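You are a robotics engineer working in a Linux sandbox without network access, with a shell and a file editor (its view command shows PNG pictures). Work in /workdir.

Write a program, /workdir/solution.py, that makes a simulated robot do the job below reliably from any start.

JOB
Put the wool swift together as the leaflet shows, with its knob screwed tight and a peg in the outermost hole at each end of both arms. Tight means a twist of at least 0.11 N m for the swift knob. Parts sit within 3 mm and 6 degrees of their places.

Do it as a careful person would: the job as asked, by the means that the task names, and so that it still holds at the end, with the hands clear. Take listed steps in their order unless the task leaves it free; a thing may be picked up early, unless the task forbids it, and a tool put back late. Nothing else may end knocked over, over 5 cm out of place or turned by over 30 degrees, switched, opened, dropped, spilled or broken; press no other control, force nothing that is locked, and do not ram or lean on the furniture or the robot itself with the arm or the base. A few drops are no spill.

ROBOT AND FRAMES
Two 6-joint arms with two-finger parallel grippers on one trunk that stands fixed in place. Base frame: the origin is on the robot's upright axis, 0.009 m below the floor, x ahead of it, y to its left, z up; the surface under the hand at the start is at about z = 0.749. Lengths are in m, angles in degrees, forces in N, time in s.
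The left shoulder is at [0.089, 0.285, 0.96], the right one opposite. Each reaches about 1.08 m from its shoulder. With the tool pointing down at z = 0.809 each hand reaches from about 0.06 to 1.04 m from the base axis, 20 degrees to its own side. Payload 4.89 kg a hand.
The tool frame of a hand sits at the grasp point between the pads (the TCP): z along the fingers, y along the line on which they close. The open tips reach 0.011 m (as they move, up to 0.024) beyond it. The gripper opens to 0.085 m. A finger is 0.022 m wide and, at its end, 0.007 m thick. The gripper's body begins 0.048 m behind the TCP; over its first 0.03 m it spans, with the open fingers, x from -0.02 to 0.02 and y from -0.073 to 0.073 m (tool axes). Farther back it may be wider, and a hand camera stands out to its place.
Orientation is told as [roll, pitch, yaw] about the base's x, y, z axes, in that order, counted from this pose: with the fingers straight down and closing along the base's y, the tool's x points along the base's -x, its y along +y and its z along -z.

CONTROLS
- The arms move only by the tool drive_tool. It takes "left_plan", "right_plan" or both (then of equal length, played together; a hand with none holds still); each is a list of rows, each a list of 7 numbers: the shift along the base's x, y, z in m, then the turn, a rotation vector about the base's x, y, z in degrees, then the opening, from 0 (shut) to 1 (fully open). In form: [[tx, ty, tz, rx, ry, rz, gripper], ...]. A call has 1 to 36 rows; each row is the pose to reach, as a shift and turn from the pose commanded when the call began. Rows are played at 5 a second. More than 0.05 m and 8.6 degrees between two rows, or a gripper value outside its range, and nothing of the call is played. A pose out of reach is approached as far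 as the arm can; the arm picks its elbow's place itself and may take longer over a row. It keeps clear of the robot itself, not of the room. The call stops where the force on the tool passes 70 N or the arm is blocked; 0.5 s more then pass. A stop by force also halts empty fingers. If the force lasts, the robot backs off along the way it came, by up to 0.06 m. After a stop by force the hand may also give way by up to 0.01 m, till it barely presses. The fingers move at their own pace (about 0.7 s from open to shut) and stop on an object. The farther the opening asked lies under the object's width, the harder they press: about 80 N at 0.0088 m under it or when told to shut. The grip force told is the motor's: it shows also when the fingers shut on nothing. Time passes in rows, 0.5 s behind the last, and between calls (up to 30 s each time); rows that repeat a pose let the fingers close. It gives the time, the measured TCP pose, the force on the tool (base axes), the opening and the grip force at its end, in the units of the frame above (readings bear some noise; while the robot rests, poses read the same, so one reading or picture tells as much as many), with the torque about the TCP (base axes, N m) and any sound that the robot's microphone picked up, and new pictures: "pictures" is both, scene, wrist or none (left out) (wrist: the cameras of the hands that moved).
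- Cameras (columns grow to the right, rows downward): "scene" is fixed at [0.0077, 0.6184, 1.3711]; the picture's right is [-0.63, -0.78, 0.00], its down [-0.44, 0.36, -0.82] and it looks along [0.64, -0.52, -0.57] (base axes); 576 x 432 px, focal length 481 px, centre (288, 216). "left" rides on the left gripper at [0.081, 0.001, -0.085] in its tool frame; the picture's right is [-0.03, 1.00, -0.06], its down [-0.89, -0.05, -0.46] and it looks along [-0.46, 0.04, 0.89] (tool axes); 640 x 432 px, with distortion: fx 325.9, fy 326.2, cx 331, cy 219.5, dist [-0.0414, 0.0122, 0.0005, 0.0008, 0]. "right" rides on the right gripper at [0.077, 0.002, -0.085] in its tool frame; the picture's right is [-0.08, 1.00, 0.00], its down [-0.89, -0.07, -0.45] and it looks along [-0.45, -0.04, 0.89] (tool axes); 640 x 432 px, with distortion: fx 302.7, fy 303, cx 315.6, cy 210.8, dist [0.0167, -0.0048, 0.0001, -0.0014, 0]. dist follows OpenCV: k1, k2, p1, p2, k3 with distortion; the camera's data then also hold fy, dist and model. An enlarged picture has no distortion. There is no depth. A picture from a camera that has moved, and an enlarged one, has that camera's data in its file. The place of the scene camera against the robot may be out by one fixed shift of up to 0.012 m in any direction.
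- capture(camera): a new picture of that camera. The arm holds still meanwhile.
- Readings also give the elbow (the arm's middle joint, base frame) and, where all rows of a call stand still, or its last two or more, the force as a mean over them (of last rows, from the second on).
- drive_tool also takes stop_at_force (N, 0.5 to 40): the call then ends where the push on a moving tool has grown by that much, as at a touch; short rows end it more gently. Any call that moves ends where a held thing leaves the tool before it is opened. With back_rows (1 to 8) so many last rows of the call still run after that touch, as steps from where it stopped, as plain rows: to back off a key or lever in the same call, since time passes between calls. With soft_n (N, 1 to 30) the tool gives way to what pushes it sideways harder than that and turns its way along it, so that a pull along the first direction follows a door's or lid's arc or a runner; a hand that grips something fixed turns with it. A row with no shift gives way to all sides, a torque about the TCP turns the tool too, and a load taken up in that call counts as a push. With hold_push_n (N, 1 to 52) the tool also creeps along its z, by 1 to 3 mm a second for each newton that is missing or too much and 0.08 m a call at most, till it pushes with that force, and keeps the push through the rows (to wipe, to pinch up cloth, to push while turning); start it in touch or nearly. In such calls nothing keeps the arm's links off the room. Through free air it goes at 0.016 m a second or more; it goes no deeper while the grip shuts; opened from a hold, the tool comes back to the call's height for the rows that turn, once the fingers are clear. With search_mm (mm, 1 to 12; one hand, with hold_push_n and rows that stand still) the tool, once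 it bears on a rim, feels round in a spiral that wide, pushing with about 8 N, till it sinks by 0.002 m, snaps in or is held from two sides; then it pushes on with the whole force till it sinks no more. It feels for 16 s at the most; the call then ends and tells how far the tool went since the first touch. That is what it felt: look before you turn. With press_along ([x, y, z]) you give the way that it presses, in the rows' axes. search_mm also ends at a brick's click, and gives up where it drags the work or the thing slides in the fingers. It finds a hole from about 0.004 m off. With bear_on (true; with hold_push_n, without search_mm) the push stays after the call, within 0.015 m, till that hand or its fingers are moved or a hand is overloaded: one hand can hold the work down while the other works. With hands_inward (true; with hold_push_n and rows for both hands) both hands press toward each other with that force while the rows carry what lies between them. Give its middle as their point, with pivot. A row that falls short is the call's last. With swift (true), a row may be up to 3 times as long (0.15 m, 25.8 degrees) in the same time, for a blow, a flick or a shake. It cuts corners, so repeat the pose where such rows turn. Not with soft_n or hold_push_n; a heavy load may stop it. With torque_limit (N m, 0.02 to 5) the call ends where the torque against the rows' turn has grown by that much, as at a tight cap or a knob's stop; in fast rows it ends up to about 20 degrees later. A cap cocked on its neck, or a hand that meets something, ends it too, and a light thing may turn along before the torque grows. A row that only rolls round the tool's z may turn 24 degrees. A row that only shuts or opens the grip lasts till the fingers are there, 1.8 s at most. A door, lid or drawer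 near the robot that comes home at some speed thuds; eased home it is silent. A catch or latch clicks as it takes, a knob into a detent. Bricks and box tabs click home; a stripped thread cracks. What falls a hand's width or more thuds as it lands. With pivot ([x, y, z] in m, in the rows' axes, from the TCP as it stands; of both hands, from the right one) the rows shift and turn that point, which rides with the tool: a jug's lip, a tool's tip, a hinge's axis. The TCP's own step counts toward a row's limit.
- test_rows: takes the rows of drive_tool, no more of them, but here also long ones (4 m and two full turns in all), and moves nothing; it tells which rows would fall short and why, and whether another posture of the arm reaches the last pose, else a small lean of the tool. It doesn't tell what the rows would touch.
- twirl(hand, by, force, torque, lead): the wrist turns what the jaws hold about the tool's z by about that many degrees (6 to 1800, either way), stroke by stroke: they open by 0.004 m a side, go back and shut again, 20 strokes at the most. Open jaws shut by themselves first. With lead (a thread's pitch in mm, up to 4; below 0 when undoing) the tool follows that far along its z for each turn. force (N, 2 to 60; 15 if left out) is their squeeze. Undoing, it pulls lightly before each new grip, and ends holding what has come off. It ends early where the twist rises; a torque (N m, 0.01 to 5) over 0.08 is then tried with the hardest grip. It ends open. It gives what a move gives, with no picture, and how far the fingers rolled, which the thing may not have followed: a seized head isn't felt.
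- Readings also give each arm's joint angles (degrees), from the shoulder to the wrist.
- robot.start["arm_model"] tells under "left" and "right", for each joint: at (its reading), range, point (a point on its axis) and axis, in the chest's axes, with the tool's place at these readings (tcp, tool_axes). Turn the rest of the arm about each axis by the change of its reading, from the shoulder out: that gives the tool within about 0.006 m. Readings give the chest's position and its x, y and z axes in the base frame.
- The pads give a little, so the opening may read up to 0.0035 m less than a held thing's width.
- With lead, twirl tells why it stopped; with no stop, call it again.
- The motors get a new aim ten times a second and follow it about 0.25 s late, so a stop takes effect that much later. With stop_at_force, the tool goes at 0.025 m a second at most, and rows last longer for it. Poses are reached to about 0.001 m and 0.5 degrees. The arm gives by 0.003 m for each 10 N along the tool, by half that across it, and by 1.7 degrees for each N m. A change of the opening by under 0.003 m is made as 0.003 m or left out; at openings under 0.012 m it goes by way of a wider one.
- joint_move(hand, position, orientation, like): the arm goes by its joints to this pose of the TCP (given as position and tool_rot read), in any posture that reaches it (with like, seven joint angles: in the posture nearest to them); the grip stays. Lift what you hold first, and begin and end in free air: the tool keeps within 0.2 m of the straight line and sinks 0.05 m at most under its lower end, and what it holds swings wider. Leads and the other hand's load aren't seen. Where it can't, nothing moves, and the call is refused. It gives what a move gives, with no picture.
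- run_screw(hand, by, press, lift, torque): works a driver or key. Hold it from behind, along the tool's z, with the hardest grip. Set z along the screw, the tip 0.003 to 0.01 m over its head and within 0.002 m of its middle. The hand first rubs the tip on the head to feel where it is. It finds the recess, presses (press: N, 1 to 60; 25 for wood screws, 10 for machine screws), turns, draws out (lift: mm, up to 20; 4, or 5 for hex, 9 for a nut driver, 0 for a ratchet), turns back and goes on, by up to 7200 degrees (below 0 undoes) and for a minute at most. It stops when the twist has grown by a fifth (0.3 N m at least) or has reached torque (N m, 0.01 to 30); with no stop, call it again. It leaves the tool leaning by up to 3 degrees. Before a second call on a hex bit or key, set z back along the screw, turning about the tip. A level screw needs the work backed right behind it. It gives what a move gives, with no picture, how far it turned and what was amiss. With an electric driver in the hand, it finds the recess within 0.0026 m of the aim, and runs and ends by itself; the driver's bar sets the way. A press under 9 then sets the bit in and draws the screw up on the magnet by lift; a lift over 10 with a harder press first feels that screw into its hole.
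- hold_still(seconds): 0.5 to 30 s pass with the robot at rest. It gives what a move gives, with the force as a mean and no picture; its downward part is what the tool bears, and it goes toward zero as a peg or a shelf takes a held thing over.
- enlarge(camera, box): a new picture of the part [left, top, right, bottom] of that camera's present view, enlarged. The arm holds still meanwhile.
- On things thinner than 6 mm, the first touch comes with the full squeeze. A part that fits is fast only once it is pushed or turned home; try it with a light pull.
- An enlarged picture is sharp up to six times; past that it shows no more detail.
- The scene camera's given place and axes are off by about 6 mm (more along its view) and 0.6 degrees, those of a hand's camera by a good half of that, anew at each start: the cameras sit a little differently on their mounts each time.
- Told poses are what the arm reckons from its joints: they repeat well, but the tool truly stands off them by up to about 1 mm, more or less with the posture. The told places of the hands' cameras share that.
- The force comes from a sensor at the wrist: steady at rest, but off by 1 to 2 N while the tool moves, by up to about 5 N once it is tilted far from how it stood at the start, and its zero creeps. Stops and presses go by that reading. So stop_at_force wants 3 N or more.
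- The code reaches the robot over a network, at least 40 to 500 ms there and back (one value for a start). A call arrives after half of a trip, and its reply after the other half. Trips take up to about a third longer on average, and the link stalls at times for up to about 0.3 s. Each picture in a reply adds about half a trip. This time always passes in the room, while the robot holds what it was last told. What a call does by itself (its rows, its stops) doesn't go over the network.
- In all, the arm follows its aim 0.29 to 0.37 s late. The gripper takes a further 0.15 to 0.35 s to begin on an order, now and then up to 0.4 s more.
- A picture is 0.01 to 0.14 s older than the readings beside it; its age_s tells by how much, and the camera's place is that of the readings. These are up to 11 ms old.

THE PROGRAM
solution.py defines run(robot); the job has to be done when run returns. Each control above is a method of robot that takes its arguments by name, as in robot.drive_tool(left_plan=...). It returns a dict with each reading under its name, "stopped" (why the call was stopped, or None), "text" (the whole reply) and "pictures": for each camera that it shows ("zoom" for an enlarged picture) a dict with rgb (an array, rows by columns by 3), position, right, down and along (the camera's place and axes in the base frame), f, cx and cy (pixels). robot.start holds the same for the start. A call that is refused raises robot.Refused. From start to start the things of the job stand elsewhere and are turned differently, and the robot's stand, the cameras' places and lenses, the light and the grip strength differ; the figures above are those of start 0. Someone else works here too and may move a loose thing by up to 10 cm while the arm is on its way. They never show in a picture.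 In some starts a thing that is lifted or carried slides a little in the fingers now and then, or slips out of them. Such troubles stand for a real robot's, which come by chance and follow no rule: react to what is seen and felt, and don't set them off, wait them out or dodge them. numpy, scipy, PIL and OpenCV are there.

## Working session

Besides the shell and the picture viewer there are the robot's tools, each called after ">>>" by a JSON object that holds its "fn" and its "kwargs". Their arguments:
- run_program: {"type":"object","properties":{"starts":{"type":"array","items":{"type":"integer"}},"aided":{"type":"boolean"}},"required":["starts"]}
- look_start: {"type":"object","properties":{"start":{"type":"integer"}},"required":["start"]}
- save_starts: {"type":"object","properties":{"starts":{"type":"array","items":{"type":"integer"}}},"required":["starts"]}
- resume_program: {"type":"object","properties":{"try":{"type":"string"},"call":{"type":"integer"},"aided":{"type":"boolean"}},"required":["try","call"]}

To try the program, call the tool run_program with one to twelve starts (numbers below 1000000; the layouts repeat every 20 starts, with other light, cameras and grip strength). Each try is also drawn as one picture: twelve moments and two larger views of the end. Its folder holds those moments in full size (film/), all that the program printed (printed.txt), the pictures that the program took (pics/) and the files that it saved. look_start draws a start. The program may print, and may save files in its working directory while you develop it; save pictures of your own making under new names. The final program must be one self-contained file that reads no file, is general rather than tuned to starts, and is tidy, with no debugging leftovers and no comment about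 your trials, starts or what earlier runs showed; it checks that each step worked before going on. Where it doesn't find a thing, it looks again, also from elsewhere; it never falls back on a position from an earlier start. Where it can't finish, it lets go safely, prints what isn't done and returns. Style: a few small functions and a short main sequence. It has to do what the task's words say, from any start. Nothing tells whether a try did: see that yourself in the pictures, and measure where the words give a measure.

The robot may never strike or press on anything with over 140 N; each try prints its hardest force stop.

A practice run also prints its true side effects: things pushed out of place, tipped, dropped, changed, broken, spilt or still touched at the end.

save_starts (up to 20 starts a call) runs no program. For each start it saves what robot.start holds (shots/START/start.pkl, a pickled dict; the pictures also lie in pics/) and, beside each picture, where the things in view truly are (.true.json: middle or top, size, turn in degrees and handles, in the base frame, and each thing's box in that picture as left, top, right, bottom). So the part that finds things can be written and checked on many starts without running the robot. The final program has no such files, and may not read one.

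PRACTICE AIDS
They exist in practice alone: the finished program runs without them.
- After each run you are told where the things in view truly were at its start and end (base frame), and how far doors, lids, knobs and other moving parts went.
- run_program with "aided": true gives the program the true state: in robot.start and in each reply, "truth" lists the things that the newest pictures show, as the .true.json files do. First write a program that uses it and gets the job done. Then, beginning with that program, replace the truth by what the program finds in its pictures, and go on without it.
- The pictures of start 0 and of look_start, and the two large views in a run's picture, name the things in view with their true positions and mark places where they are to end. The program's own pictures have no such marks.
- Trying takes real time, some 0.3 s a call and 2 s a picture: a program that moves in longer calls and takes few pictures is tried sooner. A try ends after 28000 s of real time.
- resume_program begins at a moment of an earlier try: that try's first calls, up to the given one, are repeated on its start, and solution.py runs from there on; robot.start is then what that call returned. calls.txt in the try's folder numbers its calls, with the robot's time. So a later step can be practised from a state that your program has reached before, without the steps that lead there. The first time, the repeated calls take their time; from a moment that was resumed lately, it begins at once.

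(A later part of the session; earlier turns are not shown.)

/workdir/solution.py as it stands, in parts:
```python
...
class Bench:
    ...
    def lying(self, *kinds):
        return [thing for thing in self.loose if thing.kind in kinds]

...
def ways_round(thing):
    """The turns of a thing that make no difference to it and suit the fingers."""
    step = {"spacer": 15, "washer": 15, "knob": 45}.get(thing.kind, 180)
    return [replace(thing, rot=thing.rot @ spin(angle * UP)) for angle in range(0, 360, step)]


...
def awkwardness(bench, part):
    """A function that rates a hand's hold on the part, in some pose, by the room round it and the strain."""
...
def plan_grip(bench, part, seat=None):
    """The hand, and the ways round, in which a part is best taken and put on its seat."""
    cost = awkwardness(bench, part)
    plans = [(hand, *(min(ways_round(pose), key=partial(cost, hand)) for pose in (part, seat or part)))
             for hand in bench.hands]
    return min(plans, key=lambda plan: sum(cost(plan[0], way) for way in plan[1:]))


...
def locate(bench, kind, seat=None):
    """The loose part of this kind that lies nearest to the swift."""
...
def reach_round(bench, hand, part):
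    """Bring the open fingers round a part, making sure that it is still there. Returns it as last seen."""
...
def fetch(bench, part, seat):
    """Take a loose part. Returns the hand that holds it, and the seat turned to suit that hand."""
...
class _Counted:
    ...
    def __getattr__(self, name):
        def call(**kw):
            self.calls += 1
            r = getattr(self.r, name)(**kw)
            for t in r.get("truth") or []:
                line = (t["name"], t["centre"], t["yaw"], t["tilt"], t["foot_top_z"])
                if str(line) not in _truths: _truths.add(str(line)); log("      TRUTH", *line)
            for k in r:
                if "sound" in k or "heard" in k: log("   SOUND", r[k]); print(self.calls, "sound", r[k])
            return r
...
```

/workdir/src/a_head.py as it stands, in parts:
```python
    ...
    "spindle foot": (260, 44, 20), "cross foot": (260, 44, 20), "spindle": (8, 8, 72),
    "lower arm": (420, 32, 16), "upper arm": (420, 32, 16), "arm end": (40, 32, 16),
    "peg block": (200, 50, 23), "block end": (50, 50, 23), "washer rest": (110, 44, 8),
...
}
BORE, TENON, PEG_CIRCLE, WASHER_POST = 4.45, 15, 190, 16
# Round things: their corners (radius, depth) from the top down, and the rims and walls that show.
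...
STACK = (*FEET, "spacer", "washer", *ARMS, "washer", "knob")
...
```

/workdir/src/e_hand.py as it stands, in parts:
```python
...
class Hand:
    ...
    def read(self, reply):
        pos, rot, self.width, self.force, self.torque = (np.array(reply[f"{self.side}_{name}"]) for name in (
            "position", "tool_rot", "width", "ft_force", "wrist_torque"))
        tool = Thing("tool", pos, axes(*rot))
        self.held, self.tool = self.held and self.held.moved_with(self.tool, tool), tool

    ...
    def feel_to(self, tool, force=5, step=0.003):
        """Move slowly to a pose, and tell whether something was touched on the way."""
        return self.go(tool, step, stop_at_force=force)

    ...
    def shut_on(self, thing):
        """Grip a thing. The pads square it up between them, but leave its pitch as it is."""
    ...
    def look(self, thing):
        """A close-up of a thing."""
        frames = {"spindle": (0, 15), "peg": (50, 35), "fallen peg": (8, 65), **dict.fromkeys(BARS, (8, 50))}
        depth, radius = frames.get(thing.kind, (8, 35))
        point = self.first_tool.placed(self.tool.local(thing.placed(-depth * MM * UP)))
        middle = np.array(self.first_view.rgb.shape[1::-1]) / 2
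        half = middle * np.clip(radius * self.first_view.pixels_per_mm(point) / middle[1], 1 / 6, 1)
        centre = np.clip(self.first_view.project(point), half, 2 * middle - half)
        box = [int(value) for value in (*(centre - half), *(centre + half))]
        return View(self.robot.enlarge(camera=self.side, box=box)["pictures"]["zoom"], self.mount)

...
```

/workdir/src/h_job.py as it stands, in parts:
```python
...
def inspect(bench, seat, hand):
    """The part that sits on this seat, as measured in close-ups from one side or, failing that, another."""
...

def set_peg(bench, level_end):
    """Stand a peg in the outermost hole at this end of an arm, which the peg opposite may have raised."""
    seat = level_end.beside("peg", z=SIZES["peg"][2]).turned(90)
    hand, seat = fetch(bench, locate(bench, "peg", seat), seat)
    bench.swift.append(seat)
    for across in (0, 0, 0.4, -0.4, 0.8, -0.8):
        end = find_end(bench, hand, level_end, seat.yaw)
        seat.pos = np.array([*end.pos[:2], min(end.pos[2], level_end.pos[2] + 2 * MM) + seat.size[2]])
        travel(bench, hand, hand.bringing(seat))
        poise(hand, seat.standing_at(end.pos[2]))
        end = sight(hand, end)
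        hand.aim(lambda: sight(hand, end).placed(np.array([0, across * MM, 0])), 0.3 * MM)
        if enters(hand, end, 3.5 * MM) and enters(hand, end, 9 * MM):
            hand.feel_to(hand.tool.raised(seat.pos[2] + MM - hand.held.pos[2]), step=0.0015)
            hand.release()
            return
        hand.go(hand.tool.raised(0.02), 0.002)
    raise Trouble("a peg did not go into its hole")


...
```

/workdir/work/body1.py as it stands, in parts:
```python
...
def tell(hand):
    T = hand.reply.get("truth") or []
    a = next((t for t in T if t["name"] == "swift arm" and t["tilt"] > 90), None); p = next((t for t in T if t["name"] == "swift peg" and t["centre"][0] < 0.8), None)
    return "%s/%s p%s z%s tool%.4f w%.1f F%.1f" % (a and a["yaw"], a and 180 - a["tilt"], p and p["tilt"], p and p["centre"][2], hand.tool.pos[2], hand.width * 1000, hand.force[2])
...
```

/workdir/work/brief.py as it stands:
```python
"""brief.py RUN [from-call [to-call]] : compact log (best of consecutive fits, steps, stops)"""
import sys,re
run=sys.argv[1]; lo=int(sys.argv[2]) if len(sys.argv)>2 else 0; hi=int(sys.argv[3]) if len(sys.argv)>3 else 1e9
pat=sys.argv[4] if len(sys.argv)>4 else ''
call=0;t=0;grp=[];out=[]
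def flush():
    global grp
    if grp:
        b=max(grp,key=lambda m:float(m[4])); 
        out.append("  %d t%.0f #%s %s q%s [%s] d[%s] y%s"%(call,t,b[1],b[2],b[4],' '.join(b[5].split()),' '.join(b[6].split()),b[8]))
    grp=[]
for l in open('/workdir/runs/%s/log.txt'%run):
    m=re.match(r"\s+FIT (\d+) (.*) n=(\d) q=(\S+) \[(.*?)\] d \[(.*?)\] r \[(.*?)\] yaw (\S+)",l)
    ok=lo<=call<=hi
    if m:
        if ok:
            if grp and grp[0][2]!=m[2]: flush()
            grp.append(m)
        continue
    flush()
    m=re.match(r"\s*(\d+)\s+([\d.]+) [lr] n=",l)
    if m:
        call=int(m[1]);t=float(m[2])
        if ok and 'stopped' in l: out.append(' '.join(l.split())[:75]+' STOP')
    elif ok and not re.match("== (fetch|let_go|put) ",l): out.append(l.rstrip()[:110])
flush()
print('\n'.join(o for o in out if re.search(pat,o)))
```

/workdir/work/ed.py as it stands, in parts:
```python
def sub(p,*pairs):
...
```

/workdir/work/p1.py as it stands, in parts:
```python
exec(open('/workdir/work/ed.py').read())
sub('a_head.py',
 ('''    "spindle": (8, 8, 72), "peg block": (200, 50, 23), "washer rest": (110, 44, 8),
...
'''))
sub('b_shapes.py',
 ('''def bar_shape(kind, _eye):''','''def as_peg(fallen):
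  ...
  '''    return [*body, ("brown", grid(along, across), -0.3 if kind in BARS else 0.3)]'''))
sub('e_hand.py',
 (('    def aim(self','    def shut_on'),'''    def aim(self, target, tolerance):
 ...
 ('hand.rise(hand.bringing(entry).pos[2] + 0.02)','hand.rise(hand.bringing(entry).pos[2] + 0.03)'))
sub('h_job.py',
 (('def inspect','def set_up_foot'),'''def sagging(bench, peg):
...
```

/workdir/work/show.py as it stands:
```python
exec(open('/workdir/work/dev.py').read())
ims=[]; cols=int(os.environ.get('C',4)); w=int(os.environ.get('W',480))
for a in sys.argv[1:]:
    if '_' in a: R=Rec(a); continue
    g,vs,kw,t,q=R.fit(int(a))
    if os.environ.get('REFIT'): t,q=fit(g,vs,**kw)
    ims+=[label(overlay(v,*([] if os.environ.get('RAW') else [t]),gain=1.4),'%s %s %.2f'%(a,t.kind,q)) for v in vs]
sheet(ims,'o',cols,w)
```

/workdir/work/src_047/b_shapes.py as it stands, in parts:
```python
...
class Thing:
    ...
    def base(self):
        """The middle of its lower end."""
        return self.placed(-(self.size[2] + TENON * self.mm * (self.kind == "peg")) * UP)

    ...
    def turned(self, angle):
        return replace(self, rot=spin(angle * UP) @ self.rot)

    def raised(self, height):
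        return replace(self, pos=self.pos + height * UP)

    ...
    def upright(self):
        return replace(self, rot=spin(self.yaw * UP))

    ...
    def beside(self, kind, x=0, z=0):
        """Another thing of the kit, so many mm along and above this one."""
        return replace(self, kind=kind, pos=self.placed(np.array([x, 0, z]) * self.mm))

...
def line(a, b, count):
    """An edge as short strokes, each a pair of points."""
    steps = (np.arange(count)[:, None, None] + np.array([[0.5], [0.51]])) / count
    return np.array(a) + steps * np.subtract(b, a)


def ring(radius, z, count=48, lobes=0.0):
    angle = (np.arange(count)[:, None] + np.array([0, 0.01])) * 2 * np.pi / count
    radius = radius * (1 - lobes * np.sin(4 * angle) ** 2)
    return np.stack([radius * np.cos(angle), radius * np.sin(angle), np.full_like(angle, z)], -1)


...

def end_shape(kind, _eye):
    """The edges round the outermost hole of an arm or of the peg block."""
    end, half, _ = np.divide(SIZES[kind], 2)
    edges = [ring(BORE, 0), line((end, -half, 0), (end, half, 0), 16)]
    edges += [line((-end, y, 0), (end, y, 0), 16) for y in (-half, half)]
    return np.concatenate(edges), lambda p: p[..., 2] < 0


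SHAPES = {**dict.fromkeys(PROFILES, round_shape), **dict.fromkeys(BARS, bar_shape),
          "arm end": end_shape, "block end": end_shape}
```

View /workdir/work/o.png

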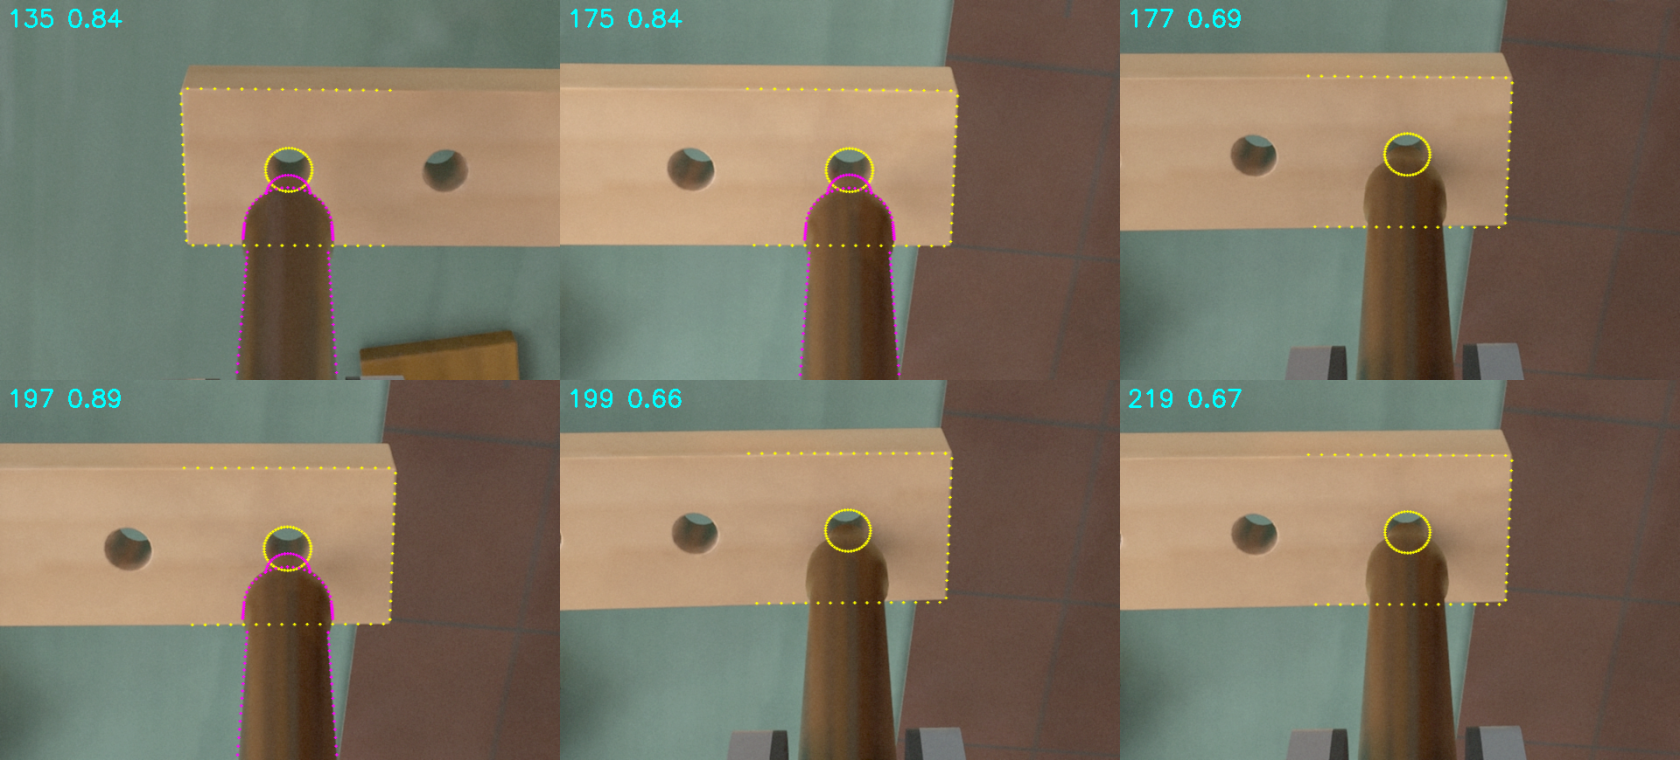

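```bash
cd /workdir && C=3 W=560 python work/show.py 048_start115 148 149 048_start118 126; python work/brief.py 048_start115 541 763 " peg q" | awk '{print $1,$3,$5,$9,$10,$11}' | grep -v "q1.00\|q0.9[6-9]" | head -20
```

```text
547 #187 q0.87 d[1.5 0.4 12.6]
568 #207 q0.88 d[0.6 0.2 -6.1]
587 #228 q0.89 d[-0.2 0.3 1.9]
589 #230 q0.93 d[0.2 -0.1 -0.]
589 #232 q0.94 d[0.2 -0. 0.]
592 #234 q0.94 d[-0.1 0. -0.]
594 #236 q0.91 d[0. 0. 0.]
596 #238 q0.91 d[-0. -0. -0.]
598 #240 q0.93 d[-0. -0. 0.]
600 #242 q0.92 d[0.1 0. 0.]
612 #255 q0.89 d[-1.3 0.1 11.6]
614 #256 q0.91 d[-0.1 0.1 -0.]
614 #258 q0.93 d[-0. 0. 0.]
617 #260 q0.93 d[0. -0. 0.]
619 #262 q0.95 d[0.1 0. -0.]
621 #264 q0.94 d[-0.2 -0.2 -0.]
623 #266 q0.94 d[-0.1 -0.1 -0.]
625 #268 q0.93 d[0. 0. 0.]
627 #270 q0.91 d[-0. 0.2 0.]
629 #272 q0.92 d[0.2 0.1 0.]
```

View /workdir/work/o.png

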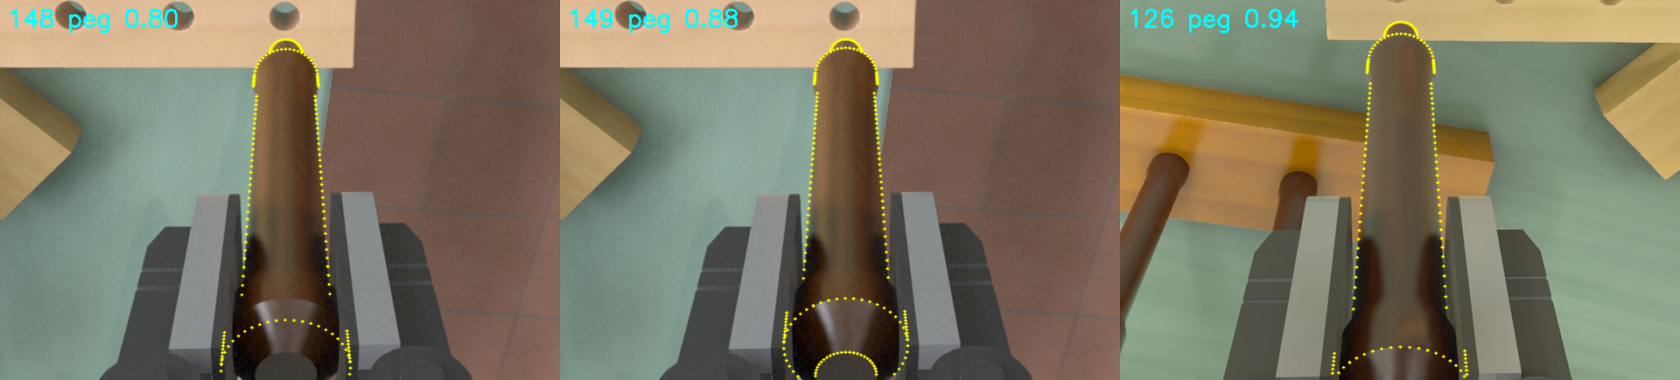

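```bash
cd /workdir && cp -r src work/src_048 && python - <<'E'
exec(open('/workdir/work/ed.py').read())
sub('e_hand.py',('"peg": (50, 35)','"peg": (32, 41)'))
sub('a_head.py',('"arm end": (40, 32, 16),','"arm end": (40, 32, 16), "inner hole": (40, 32, 16),'),
 ("BORE, TENON, PEG_CIRCLE, WASHER_POST = 4.45, 15, 190, 16","BORE, TENON, INNER_CIRCLE, PEG_CIRCLE, WASHER_POST = 4.45, 15, 130, 190, 16"))
sub('b_shapes.py',('''def end_shape(kind, _eye):
    """The edges round the outermost hole of an arm or of the peg block."""''','''def hole_shape(kind, _eye):
    """The edges round a peg's hole in an arm or in the peg block."""'''),
 ("edges = [ring(BORE, 0), line((end, -half, 0), (end, half, 0), 16)]",'edges = [ring(BORE, 0)] + [line((end, -half, 0), (end, half, 0), 16)] * kind.endswith("end")'),
 ('"arm end": end_shape, "block end": end_shape}','**dict.fromkeys(("arm end", "inner hole", "block end"), hole_shape)}'))
sub('h_job.py',("def set_peg(bench, level_end):","def set_peg(bench, level_end, hand=None):"),
 ('''    hand, seat = fetch(bench, locate(bench, "peg", seat), seat)
''','''    if hand:
        seat = min(ways_round(seat), key=partial(awkwardness(bench, None), hand))
    else:
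        hand, seat = fetch(bench, locate(bench, "peg", seat), seat)
'''))
E
cat > work/exp_cw.py <<'E'

def tell(hand):
    T = hand.reply.get("truth") or []
    arms = [t for t in T if t["name"] == "swift arm"]
    return arms, sorted((t["centre"], t["tilt"]) for t in T if t["name"] == "swift peg" and t["centre"][2] > 0.825)
def state(hand):
    hand.reply = hand.robot.capture(camera="scene"); a, p = tell(hand)
    return " ".join("%d/%d" % (t["yaw"], min(t["tilt"], 180 - t["tilt"])) for t in a) + " p" + ",".join("%d" % t for _, t in p)
_empty = empty_ends
def empty_ends(bench):
    if len(bench.swift) > len(STACK): return _empty(bench)
    one, two, three, _ = _empty(bench)
    inner = two.beside("inner hole", INNER_CIRCLE - PEG_CIRCLE)
    set_peg(bench, inner); spare = bench.swift[-1]; hand = plan_grip(bench, bench.lying("peg")[0], spare)[0]
    set_peg(bench, one); set_peg(bench, two)
    out = [state(hand)]
    try:
        for i in range(8):
            bench.swift.remove(spare)
            peg = inspect(bench, spare, hand).upright().turned(90 * (i % 2))
            way = min(ways_round(peg), key=partial(awkwardness(bench, None), hand))
            hand.shut_on(reach_round(bench, hand, way)); bench.taken_from = hand.held
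            ring_ = replace(inner, pos=np.array([*hand.held.base[:2], inner.pos[2]]))
            z0 = [t["foot_top_z"][1] for t in tell(hand)[0]]
            hand.feel_to(hand.tool.raised(0.009), step=0.001)
            z1 = [t["foot_top_z"][1] for t in tell(hand)[0]]
            hand.feel_to(hand.tool.raised(0.015), step=0.001)
            out.append("%s%.0f" % ("RT"[i % 2], 1000 * (max(z1, default=0) - max(z0, default=0))))
            s = state(hand)
            if s != out[0] and s not in out: out.append(s)
            set_peg(bench, inner if i < 7 else three, hand); spare = bench.swift[-1]
    finally: print(*out, sep=" | ")
    return _empty(bench)
E
sh build.sh; cat work/exp_cw.py >> solution.py; grep -m3 "TRUTH swift arm" runs/047_start107/log.txt
```

```text
1440 solution.py
      TRUTH swift arm [0.665, -0.128, 0.81] 174.0 0 [0.802, 0.818]
      TRUTH swift arm [0.665, -0.128, 0.81] -96.0 180 [0.802, 0.818]
      TRUTH swift arm [0.665, -0.128, 0.811] -96.0 177 [0.792, 0.83]
```

>>> {"fn": "run_program", "kwargs": {"starts": [107,118,101,115,5024,5019,112,113,114,116,121,122], "aided": true}}

```text
start 107: the program ran to its end; ended at 1789 s after 949 calls; force stops 0; side effects: none; picture: runs/049_start107/film.png
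truly, at the start (base frame, m): 
truly, at the end (base frame, m): swift spindle foot middle [0.66, -0.127, 0.789], turned 129.0 degrees; swift cross foot middle [0.66, -0.127, 0.752], turned -140.0 degrees; swift spacer middle [0.66, -0.128, 0.78], turned -3.0 degrees; swift arm middle [0.659, -0.127, 0.81], turned 175.0 degrees; swift arm middle [0.659, -0.127, 0.81], turned -96.0 degrees; swift washer middle [0.66, -0.128, 0.82], turned 32.0 degrees; swift peg middle [0.851, -0.143, 0.858], turned -168.0 degrees; swift peg middle [0.641, -0.318, 0.858], turned 169.0 degrees; swift peg middle [0.679, 0.064, 0.858], turned -175.0 degrees; swift peg middle [0.468, -0.111, 0.858], turned 169.0 degrees; swift knob middle [0.66, -0.127, 0.836], turned -179.0 degrees
Trouble: the lower arm slipped out of the fingers.
175/0 -95/0 p0,0,0 | R-1 | T-1 | R-1 | T-1 | 175/0 -95/0 p0,1,0 | R-1 | T-1 | R-1 | 175/0 -96/0 p0,0,0 | T-1
calls 949 real 1877 s cpu 113

start 118: the program ran to its end; ended at 2024 s after 948 calls; force stops 0; side effects: none; picture: runs/049_start118/film.png
truly, at the start (base frame, m): 
truly, at the end (base frame, m): swift spindle foot middle [0.61, -0.065, 0.796], turned -31.0 degrees; swift cross foot middle [0.61, -0.065, 0.758], turned -120.0 degrees; swift spacer middle [0.611, -0.065, 0.787], turned -19.0 degrees; swift arm middle [0.611, -0.065, 0.819], turned -165.0 degrees; swift arm middle [0.611, -0.064, 0.818], turned 105.0 degrees; swift washer middle [0.61, -0.064, 0.83], turned -120.0 degrees; swift washer middle [0.61, -0.065, 0.807], turned -105.0 degrees; swift peg middle [0.807, -0.011, 0.869], turned 121.0 degrees; swift peg middle [0.664, -0.26, 0.869], turned -150.0 degrees; swift peg middle [0.556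, 0.132, 0.869], turned -175.0 degrees; swift peg middle [0.414, -0.118, 0.869], turned 98.0 degrees; swift knob middle [0.61, -0.065, 0.846], turned 14.0 degrees; washer rest middle [0.831, 0.402, 0.758], turned -111.0 degrees; swift peg block middle [0.793, -0.291, 0.759], turned -83.0 degrees
-165/0 106/0 p0,0,0 | R0 | T0 | -165/0 105/0 p0,0,0 | R0 | T0 | R0 | -165/0 106/0 p0,1,0 | T0 | R0 | T0
calls 948 real 1952 s cpu 111

start 101: the program ran to its end; ended at 2456 s after 1280 calls; force stops 0; side effects: none; picture: runs/049_start101/film.png
truly, at the start (base frame, m): 
truly, at the end (base frame, m): swift spindle foot middle [0.616, -0.242, 0.795], turned 132.0 degrees; swift cross foot middle [0.616, -0.242, 0.756], turned -138.0 degrees; swift spacer middle [0.616, -0.242, 0.785], turned 13.0 degrees; swift arm middle [0.617, -0.242, 0.817], turned 137.0 degrees; swift arm middle [0.617, -0.242, 0.817], turned 47.0 degrees; swift washer middle [0.616, -0.242, 0.828], turned 10.0 degrees; swift peg middle [0.756, -0.095, 0.868], turned 121.0 degrees; swift peg middle [0.773, 0.073, 0.754], turned -20.0 degrees; swift peg middle [0.477, -0.39, 0.868], turned -89.0 degrees; swift peg middle [0.56, -0.061, 0.754], turned 60.0 degrees; swift knob middle [0.616, -0.242, 0.844], turned -79.0 degrees; washer rest middle [0.713, 0.467, 0.757], turned -109.0 degrees; swift peg block middle [0.798, -0.085, 0.758], turned -78.0 degrees
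177/0 87/0 p0,0,0 | R0 | 177/0 87/0 p0,1,0 | T0 | R0 | T0 | R-1
Trouble: the peg does not sit in its place.
Trouble: the fallen peg lies too close to the swift.
Trouble: the fallen peg lies too close to the swift.
Trouble: the fallen peg lies too close to the swift.
Trouble: the fallen peg lies too close to the swift.
Trouble: the fallen peg lies too close to the swift.
Trouble: the fallen peg lies too close to the swift.
Trouble: the fallen peg lies too close to the swift.
Not done:
- set all four pegs
calls 1280 real 2496 s cpu 321

start 115: the program ran to its end; ended at 2011 s after 1017 calls; force stops 0; side effects: none; picture: runs/049_start115/film.png
truly, at the start (base frame, m): 
truly, at the end (base frame, m): swift spindle foot middle [0.651, -0.038, 0.795], turned 36.0 degrees; swift cross foot middle [0.651, -0.038, 0.757], turned -54.0 degrees; swift spacer middle [0.651, -0.038, 0.785], turned 46.0 degrees; swift arm middle [0.651, -0.038, 0.816], turned -99.0 degrees; swift arm middle [0.651, -0.038, 0.816], turned 172.0 degrees; swift washer middle [0.652, -0.039, 0.827], turned 16.0 degrees; swift washer middle [0.652, -0.038, 0.805], turned 110.0 degrees; swift peg middle [0.682, 0.156, 0.865], turned -23.0 degrees; swift peg middle [0.847, -0.067, 0.865], turned -53.0 degrees; swift peg middle [0.457, -0.01, 0.865], turned 7.0 degrees; swift peg middle [0.621, -0.233, 0.865], turned 32.0 degrees; swift knob middle [0.651, -0.038, 0.842], turned 115.0 degrees; washer rest middle [0.82, 0.07, 0.758], turned -91.0 degrees; swift peg block middle [0.525, -0.548, 0.759], turned -126.0 degrees; wool swift leaflet middle [0.905, -0.369, 0.875], turned -104.0 degrees
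-99/0 171/0 p0,0,0 | R0 | T-1 | -99/0 171/0 p0,1,0 | R-1 | T0 | R0 | T-1 | R0 | T0 | -99/0 172/0 p0,0,0
calls 1017 real 2119 s cpu 121

start 5024: the program ran to its end; ended at 1962 s after 1006 calls; force stops 0; side effects: none; picture: runs/049_start5024/film.png
truly, at the start (base frame, m): 
truly, at the end (base frame, m): swift spindle foot middle [0.548, 0.002, 0.782], turned -42.0 degrees; swift cross foot middle [0.548, 0.002, 0.745], turned 49.0 degrees; swift spacer middle [0.548, 0.002, 0.772], turned -80.0 degrees; swift arm middle [0.548, 0.002, 0.803], turned -176.0 degrees; swift arm middle [0.548, 0.002, 0.803], turned 94.0 degrees; swift washer middle [0.548, 0.003, 0.813], turned 67.0 degrees; swift washer middle [0.548, 0.002, 0.792], turned -133.0 degrees; swift peg middle [0.537, 0.196, 0.851], turned -99.0 degrees; swift peg middle [0.354, -0.01, 0.851], turned 19.0 degrees; swift peg middle [0.561, -0.192, 0.851], turned 22.0 degrees; swift peg middle [0.742, 0.014, 0.851], turned 50.0 degrees; swift knob middle [0.548, 0.002, 0.829], turned -32.0 degrees; swift peg block middle [0.67, -0.213, 0.746], turned -128.0 degrees; washer rest middle [0.797, 0.355, 0.745], turned -77.0 degrees
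Trouble: the cross foot was not seen where it should be.
-176/0 94/0 p0,0,0 | R0 | T0 | R0 | T0 | R0 | -176/0 94/0 p0,1,0 | T0 | R0 | T0
calls 1006 real 2061 s cpu 127

start 5019: the program ran to its end; ended at 1831 s after 924 calls; force stops 0; side effects: none; picture: runs/049_start5019/film.png
truly, at the start (base frame, m): 
truly, at the end (base frame, m): swift spindle foot middle [0.585, -0.192, 0.785], turned 40.0 degrees; swift cross foot middle [0.585, -0.192, 0.751], turned 130.0 degrees; swift spacer middle [0.586, -0.192, 0.777], turned 63.0 degrees; swift arm middle [0.586, -0.192, 0.805], turned -95.0 degrees; swift arm middle [0.586, -0.192, 0.805], turned 175.0 degrees; swift washer middle [0.586, -0.192, 0.815], turned -148.0 degrees; swift washer middle [0.586, -0.192, 0.795], turned 175.0 degrees; swift peg middle [0.601, -0.011, 0.85], turned 101.0 degrees; swift peg middle [0.767, -0.207, 0.85], turned -82.0 degrees; swift peg middle [0.405, -0.177, 0.85], turned -24.0 degrees; swift peg middle [0.571, -0.373, 0.85], turned -17.0 degrees; swift knob middle [0.585, -0.192, 0.829], turned 23.0 degrees; washer rest middle [0.755, 0.248, 0.751], turned -65.0 degrees
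-95/0 175/0 p0,0,0 | R0 | T0 | R0 | T0 | R0 | T0 | R0 | -95/0 175/0 p0,1,0 | T0
calls 924 real 2000 s cpu 107

start 112: the program ran to its end; ended at 1849 s after 973 calls; force stops 0; side effects: none; picture: runs/049_start112/film.png
truly, at the start (base frame, m): 
truly, at the end (base frame, m): swift spindle foot middle [0.538, -0.239, 0.785], turned 136.0 degrees; swift cross foot middle [0.538, -0.239, 0.752], turned 47.0 degrees; swift spacer middle [0.539, -0.239, 0.777], turned -128.0 degrees; swift arm middle [0.538, -0.239, 0.804], turned -178.0 degrees; swift arm middle [0.538, -0.239, 0.804], turned 92.0 degrees; swift washer middle [0.538, -0.239, 0.814], turned 68.0 degrees; swift peg middle [0.715, -0.233, 0.848], turned 166.0 degrees; swift peg middle [0.532, -0.063, 0.849], turned -134.0 degrees; swift peg middle [0.544, -0.416, 0.848], turned -173.0 degrees; swift peg middle [0.585, -0.302, 0.767], turned -54.0 degrees; swift knob middle [0.538, -0.239, 0.828], turned -25.0 degrees; swift peg block middle [0.716, -0.494, 0.753], turned -134.0 degrees; washer rest middle [0.763, 0.164, 0.752], turned -84.0 degrees; wool ball middle [0.904, -0.618, 0.772], turned -50.0 degrees; wool swift leaflet middle [0.961, -0.178, 0.868], turned -94.0 degrees
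Trouble: the cross foot slipped out of the fingers.
Trouble: the knob was not seen where it should be.
515 sound thud
Trouble: the peg slipped out of the fingers.
Trouble: no peg was seen.
Trouble: no peg was seen.
Trouble: no peg was seen.
Trouble: no peg was seen.
Trouble: no peg was seen.
Not done:
- set all four pegs
calls 973 real 2024 s cpu 263

start 113: the program ran to its end; ended at 1794 s after 1032 calls; force stops 0; side effects: none; picture: runs/049_start113/film.png
truly, at the start (base frame, m): 
truly, at the end (base frame, m): swift spindle foot middle [0.619, 0.006, 0.777], turned 144.0 degrees; swift cross foot middle [0.619, 0.006, 0.742], turned -126.0 degrees; swift spacer middle [0.619, 0.006, 0.768], turned 85.0 degrees; swift arm middle [0.619, 0.006, 0.797], turned -170.0 degrees; swift arm middle [0.619, 0.006, 0.797], turned 100.0 degrees; swift washer middle [0.619, 0.005, 0.807], turned -101.0 degrees; swift washer middle [0.619, 0.006, 0.787], turned 5.0 degrees; swift peg middle [0.802, 0.037, 0.844], turned 115.0 degrees; swift peg middle [0.651, -0.177, 0.843], turned 176.0 degrees; swift peg middle [0.587, 0.189, 0.843], turned 25.0 degrees; swift peg middle [0.436, -0.025, 0.844], turned -54.0 degrees; swift knob middle [0.619, 0.006, 0.822], turned 156.0 degrees
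Trouble: the cross foot was not seen where it should be.
-171/0 99/0 p0,0,0 | R0 | T0 | R0 | T0 | R0 | -171/0 100/0 p0,0,0 | T0 | -170/0 100/0 p0,0,0 | R0 | T0
calls 1032 real 1885 s cpu 127

start 114: the program ran to its end; ended at 1712 s after 966 calls; force stops 0; side effects: none; picture: runs/049_start114/film.png
truly, at the start (base frame, m): 
truly, at the end (base frame, m): swift spindle foot middle [0.633, 0.0, 0.775], turned 99.0 degrees; swift cross foot middle [0.633, 0.0, 0.741], turned 8.0 degrees; swift spacer middle [0.633, 0.0, 0.766], turned -61.0 degrees; swift arm middle [0.633, 0.0, 0.795], turned -36.0 degrees; swift arm middle [0.633, 0.0, 0.794], turned 55.0 degrees; swift washer middle [0.633, 0.0, 0.804], turned 65.0 degrees; swift washer middle [0.633, 0.0, 0.785], turned -114.0 degrees; swift peg middle [0.779, -0.106, 0.84], turned -141.0 degrees; swift peg middle [0.737, 0.147, 0.839], turned -173.0 degrees; swift peg middle [0.529, -0.147, 0.839], turned -156.0 degrees; swift peg middle [0.487, 0.105, 0.84], turned 9.0 degrees; swift knob middle [0.633, 0.0, 0.819], turned 82.0 degrees; washer rest middle [0.696, 0.393, 0.741], turned -51.0 degrees; swift peg block middle [0.753, -0.239, 0.742], turned -80.0 degrees
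-36/0 54/0 p0,0,0 | R0 | T0 | -36/0 54/0 p0,1,0 | R0 | T0 | R0 | T0 | R0 | T0 | -36/0 55/0 p0,1,0
calls 966 real 1735 s cpu 114

start 116: the program ran to its end; ended at 1912 s after 1050 calls; force stops 0; side effects: none; picture: runs/049_start116/film.png
truly, at the start (base frame, m): 
truly, at the end (base frame, m): swift spindle foot middle [0.651, -0.142, 0.794], turned 36.0 degrees; swift cross foot middle [0.651, -0.142, 0.758], turned -53.0 degrees; swift spacer middle [0.652, -0.142, 0.785], turned 125.0 degrees; swift arm middle [0.651, -0.142, 0.815], turned 82.0 degrees; swift arm middle [0.652, -0.142, 0.815], turned 172.0 degrees; swift washer middle [0.651, -0.142, 0.826], turned 80.0 degrees; swift washer middle [0.651, -0.142, 0.805], turned -170.0 degrees; swift peg middle [0.623, -0.331, 0.863], turned 95.0 degrees; swift peg middle [0.841, -0.17, 0.863], turned -48.0 degrees; swift peg middle [0.462, -0.114, 0.863], turned -58.0 degrees; swift peg middle [0.68, 0.048, 0.863], turned 110.0 degrees; swift knob middle [0.651, -0.142, 0.841], turned 115.0 degrees; washer rest middle [0.76, 0.15, 0.759], turned -123.0 degrees; swift peg block middle [0.727, -0.467, 0.76], turned -97.0 degrees
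81/0 171/0 p0,0,0 | R0 | T0 | 82/0 172/0 p0,0,0 | R0 | T0 | R0 | T-1 | 81/0 171/0 p0,1,0 | R0 | T0
calls 1050 real 2102 s cpu 127

start 121: the program ran to its end; ended at 2006 s after 974 calls; force stops 0; side effects: none; picture: runs/049_start121/film.png
truly, at the start (base frame, m): 
truly, at the end (base frame, m): swift spindle foot middle [0.604, -0.231, 0.795], turned 133.0 degrees; swift cross foot middle [0.604, -0.231, 0.756], turned -136.0 degrees; swift spacer middle [0.604, -0.231, 0.785], turned -4.0 degrees; swift arm middle [0.604, -0.231, 0.817], turned 179.0 degrees; swift arm middle [0.604, -0.231, 0.817], turned 88.0 degrees; swift washer middle [0.604, -0.231, 0.828], turned 46.0 degrees; swift washer middle [0.604, -0.231, 0.806], turned -105.0 degrees; swift peg middle [0.401, -0.228, 0.868], turned -105.0 degrees; swift peg middle [0.61, -0.027, 0.868], turned -25.0 degrees; swift peg middle [0.598, -0.434, 0.868], turned -112.0 degrees; swift knob middle [0.604, -0.231, 0.844], turned -77.0 degrees; washer rest middle [0.713, 0.467, 0.757], turned -109.0 degrees; swift peg block middle [0.798, -0.085, 0.758], turned -78.0 degrees
179/0 89/0 p0,0,0 | R0 | T0 | R0 | T0 | R0 | T0 | R0 | T0 | 179/0 88/0 p0,0,0
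calls 974 real 1972 s cpu 113

start 122: the program ran to its end; ended at 3566 s after 1742 calls; force stops 0; side effects: none; picture: runs/049_start122/film.png
truly, at the start (base frame, m): 
truly, at the end (base frame, m): swift spindle foot middle [0.661, -0.048, 0.793], turned 128.0 degrees; swift cross foot middle [0.661, -0.048, 0.757], turned -142.0 degrees; swift spacer middle [0.661, -0.048, 0.784], turned 115.0 degrees; swift arm middle [0.661, -0.048, 0.814], turned -5.0 degrees; swift arm middle [0.661, -0.048, 0.814], turned 85.0 degrees; swift washer middle [0.661, -0.049, 0.824], turned -144.0 degrees; swift peg middle [0.816, 0.233, 0.755], turned 1.0 degrees; swift peg middle [0.645, -0.238, 0.861], turned 161.0 degrees; swift peg middle [0.677, 0.141, 0.861], turned 131.0 degrees; swift peg middle [0.471, -0.032, 0.861], turned -26.0 degrees; swift knob middle [0.661, -0.048, 0.839], turned 157.0 degrees; washer rest middle [0.88, 0.298, 0.758], turned -80.0 degrees; swift peg block middle [0.695, -0.284, 0.759], turned -104.0 degrees
-7/0 84/0 p0,0,0 | R0 | T0 | R0 | -7/0 83/0 p0,0,0 | T0 | R0 | -7/0 83/0 p0,1,0 | T0 | R0 | T0
909 sound thud
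Trouble: no peg was seen.
Trouble: the peg slipped out of the fingers.
Trouble: row 1 steps farther than a row can; nothing moved.
Trouble: the peg slipped out of the fingers.
Trouble: row 1 steps farther than a row can; nothing moved.
1461 sound thud
Trouble: the peg slipped out of the fingers.
1621 sound thud, thud
Trouble: the peg slipped out of the fingers.
Trouble: row 1 steps farther than a row can; nothing moved.
Not done:
- set all four pegs
calls 1742 real 3404 s cpu 374
```

```bash
cd /workdir && awk '$1==899,$1==910' runs/049_start122/log.txt | cut -c1-112 | sed 's/  */ /g' | grep -v "FIT.* peg\|foot\|spacer\|knob"; echo; n=$(grep -n "TROUBLE in inspect" runs/049_start101/log.txt | head -1 | cut -d: -f1); head -$n runs/049_start101/log.txt | grep -v "FIT.* peg\|foot\|spacer\|knob" | tail -36 | cut -c1-112 | sed 's/  */ /g'
```

```text
 899 1674.1 r n=4 [ 0.4717 -0.0244 0.9319] [0.3, 0.2, 82.3] w16.4 F [ 0.2 -1.3 0. ] Tz 0.01 
 FIT 487 arm end n=1 q=0.86 [ 0.4713 -0.0252 0.823 ] d [0. 0.1 0.2] r [-0. -0. -0.] yaw 173.1 s 0.992
 901 1676.3 r n=4 [ 0.4717 -0.0244 0.9319] [0.4, 0.2, 82.3] w16.4 F [-0.1 -1.4 0. ] Tz 0.01 
 FIT 489 arm end n=1 q=0.86 [ 0.4713 -0.0252 0.823 ] d [0. 0.1 0.1] r [-0. -0. -0.] yaw 173.1 s 0.992
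 TRUTH swift peg [0.472, -0.025, 0.889] -32.0 0 [0.835, 0.944]
 903 1677.9 r n=1 [ 0.4717 -0.0244 0.9319] [0.3, 0.2, 82.3] w16.4 F [ 0. -1.5 -0.1] Tz 0.01 
 TRUTH swift arm [0.66, -0.048, 0.814] -7.0 0 [0.805, 0.824]
 TRUTH swift peg [0.848, -0.071, 0.863] 38.0 0 [0.808, 0.917]
 TRUTH swift peg [0.472, -0.025, 0.874] -32.0 0 [0.82, 0.929]
 904 1681.2 r n=12 [ 0.4719 -0.0242 0.9174] [0.4, 0.1, 82.3] w16.4 F [-0.6 -1.3 0. ] Tz 0.02 {'stop_at_force':
 FIT 490 arm end n=1 q=0.76 [ 0.4711 -0.0253 0.8212] d [ 0.2 0.1 -1.6] r [0. 0. 0.] yaw 173.1 s 0.992
 FIT 491 arm end n=1 q=0.76 [ 0.4711 -0.0252 0.8211] d [0.2 0.1 1.8] r [0. 0. 0.] yaw 173.1 s 0.992
 TRUTH swift arm [0.66, -0.048, 0.815] -7.0 3 [0.797, 0.832]
 TRUTH swift arm [0.66, -0.048, 0.814] 83.0 177 [0.805, 0.823]
 TRUTH swift washer [0.659, -0.048, 0.825] -146.0 3 [0.821, 0.828]
 TRUTH swift washer [0.659, -0.048, 0.804] 100.0 0 [0.801, 0.806]
 TRUTH swift peg [0.846, -0.07, 0.871] 38.0 3 [0.816, 0.926]
 TRUTH swift peg [0.634, -0.236, 0.862] 37.0 3 [0.807, 0.917]
 TRUTH swift peg [0.681, 0.141, 0.862] 138.0 3 [0.807, 0.917]
 TRUTH swift peg [0.471, -0.025, 0.868] -32.0 0 [0.813, 0.922]
 906 1683.9 r n=6 [ 0.4715 -0.0244 0.9103] [0.4, 0.2, 82.3] w16.4 F [-0.2 -1. -0.1] Tz 0.02 {'stop_at_force': 
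 TRUTH swift arm [0.66, -0.048, 0.814] 83.0 177 [0.805, 0.824]
 TRUTH swift peg [0.846, -0.071, 0.871] 38.0 3 [0.816, 0.926]
 TRUTH swift peg [0.634, -0.237, 0.862] 37.0 3 [0.807, 0.917]
 FIT 492 arm end n=1 q=0.60 [ 0.4711 -0.0254 0.8154] d [ 0.2 0.2 -7.5] r [0. 0. 0.] yaw 173.1 s 0.992
 FIT 493 arm end n=1 q=0.64 [ 0.471 -0.0252 0.8146] d [0.3 0.1 0.7] r [0. 0. 0.] yaw 173.1 s 0.992
 TRUTH swift arm [0.662, -0.049, 0.815] 2.0 1 [0.804, 0.826]
 TRUTH swift arm [0.662, -0.049, 0.815] 92.0 180 [0.806, 0.825]
 TRUTH swift washer [0.662, -0.049, 0.826] -137.0 1 [0.823, 0.829]
 TRUTH swift washer [0.661, -0.049, 0.804] 104.0 0 [0.801, 0.806]
 TRUTH swift peg [0.851, -0.045, 0.861] 17.0 2 [0.806, 0.916]
 TRUTH swift peg [0.765, -0.246, 0.769] 63.0 103 [0.747, 0.792]
 TRUTH swift peg [0.651, 0.141, 0.865] 138.0 4 [0.81, 0.92]
 TRUTH swift peg [0.472, -0.023, 0.888] -28.0 3 [0.833, 0.943]
 908 1687.7 r n=12 [ 0.4719 -0.0245 0.9303] [0.3, 0.2, 82.3] w16.1 F [-0.2 -0.8 -0.8] Tz 0.01 
 TRUTH swift arm [0.661, -0.048, 0.814] -5.0 0 [0.806, 0.822]
 TRUTH swift arm [0.661, -0.048, 0.814] 85.0 180 [0.805, 0.822]
 TRUTH swift washer [0.661, -0.049, 0.824] -144.0 0 [0.822, 0.827]
 TRUTH swift washer [0.661, -0.048, 0.803] 104.0 0 [0.801, 0.806]
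 TRUTH swift peg [0.877, 0.079, 0.755] 44.0 89 [0.743, 0.767]
 TRUTH swift peg [0.779, -0.316, 0.755] -82.0 89 [0.744, 0.766]
 TRUTH swift peg [0.678, 0.141, 0.861] 131.0 0 [0.806, 0.915]
 TRUTH swift peg [0.472, -0.023, 1.002] -28.0 3 [0.947, 1.057]
 SOUND thud
 909 1689.7 r n=6 [ 0.4714 -0.0244 1.0449] [0.4, 0.2, 82.3] w16.1 F [-0.6 -1.3 -0.7] Tz -0.02 
 TRUTH swift peg [0.88, 0.082, 0.755] 44.0 89 [0.745, 0.765]
 TRUTH swift peg [0.561, -0.046, 1.001] -28.0 3 [0.946, 1.056]
 910 1691.4 r n=4 [ 0.5609 -0.0477 1.0438] [0.3, 0.2, 82.3] w16.1 F [-0.9 -0.5 -0.3] Tz 0.01 

 TRUTH swift washer [0.605, -0.233, 0.829] 36.0 3 [0.825, 0.833]
 TRUTH swift washer [0.605, -0.233, 0.806] -121.0 1 [0.803, 0.809]
 TRUTH swift peg [0.639, -0.032, 0.858] -24.0 3 [0.8, 0.917]
 TRUTH swift peg [0.569, -0.428, 0.881] -116.0 5 [0.822, 0.94]
 FIT 366 inner hole n=1 q=0.16 [ 0.6128 -0.0935 0.8301] d [ 0.1 -0.1 5.7] r [0. 0. 0.] yaw 87.1 s 1.064
 FIT 367 inner hole n=1 q=0.04 [ 0.6128 -0.0935 0.8283] d [ 0. -0.2 7.4] r [0. 0. 0.] yaw 87.1 s 1.064
 TRUTH swift arm [0.616, -0.242, 0.817] 143.0 1 [0.808, 0.827]
 TRUTH swift arm [0.616, -0.242, 0.818] 53.0 177 [0.797, 0.84]
 TRUTH swift washer [0.616, -0.243, 0.829] 15.0 3 [0.826, 0.833]
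 TRUTH swift washer [0.617, -0.242, 0.806] -130.0 1 [0.803, 0.809]
 TRUTH swift peg [0.773, 0.073, 0.754] -20.0 89 [0.741, 0.768]
 TRUTH swift peg [0.492, -0.408, 0.857] -76.0 4 [0.798, 0.916]
 TRUTH swift peg [0.615, -0.094, 0.874] 106.0 2 [0.815, 0.932]
 756 1411.8 r n=5 [ 0.6128 -0.0938 0.9219] [0.0, -0.3, 1.0] w17.2 F [ 0.1 -0.2 -0.8] Tz -0.01 {'stop_at_force':
 TRUTH swift arm [0.616, -0.242, 0.817] 140.0 0 [0.809, 0.826]
 TRUTH swift arm [0.616, -0.242, 0.818] 51.0 177 [0.798, 0.838]
 TRUTH swift washer [0.616, -0.242, 0.829] 13.0 3 [0.825, 0.833]
 TRUTH swift washer [0.616, -0.242, 0.806] -131.0 0 [0.803, 0.809]
 TRUTH swift peg [0.486, -0.403, 0.859] -84.0 5 [0.8, 0.918]
 FIT 368 inner hole n=1 q=0.16 [ 0.6127 -0.0936 0.8258] d [-0.1 -0. 1.4] r [0. 0. 0.] yaw 87.1 s 1.064
 FIT 369 inner hole n=1 q=0.09 [ 0.6128 -0.0935 0.8226] d [ 0.1 -0.2 7.2] r [0. 0. 0.] yaw 87.1 s 1.064
 TRUTH swift arm [0.617, -0.242, 0.817] 137.0 0 [0.809, 0.826]
 TRUTH swift arm [0.617, -0.242, 0.818] 47.0 177 [0.797, 0.839]
 TRUTH swift washer [0.616, -0.242, 0.829] 10.0 3 [0.825, 0.833]
 TRUTH swift peg [0.475, -0.392, 0.858] -89.0 3 [0.799, 0.917]
 TRUTH swift peg [0.615, -0.094, 0.868] 106.0 2 [0.81, 0.927]
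 758 1413.8 r n=5 [ 0.6127 -0.0938 0.9165] [0.0, -0.3, 1.0] w17.2 F [ 0.5 0.1 -0.3] Tz -0.01 {'stop_at_force':
 TRUTH swift peg [0.56, -0.061, 0.754] 60.0 89 [0.741, 0.768]
 759 1415.8 r n=4 [ 0.6127 -0.0938 0.9165] [0.0, -0.3, 1.0] w33.3 F [ 0.5 0.2 -0.1] Tz 0.0 
== inspect peg right call 759
 760 1417.4 r n=4 [ 0.6126 -0.0937 0.971 ] [0.0, -0.3, 1.0] w33.3 F [ 0.2 -0.4 -1.3] Tz -0.02 
 761 1418.7 r n=3 [ 0.6532 -0.1324 0.9705] [0.0, -0.3, 1.0] w33.3 F [-0.3 0.2 -0.7] Tz 0.0 
 763 1420.2 r n=3 [ 0.6536 -0.0538 0.9715] [0.1, 0.1, 0.5] w33.3 F [-0.3 -0.8 -0.8] Tz -0.02 
 765 1424.7 r n=12 [ 0.659 -0.0617 0.9706] [-0.1, 0.0, 78.7] w33.3 F [-0.5 0.1 -1. ] Tz -0.02 
 767 1426.2 r n=3 [ 0.5823 -0.0458 0.9715] [-0.1, -0.1, 78.7] w33.3 F [ 0.4 -0.7 -0.4] Tz -0.02 
!! TROUBLE in inspect the peg does not sit in its place
```

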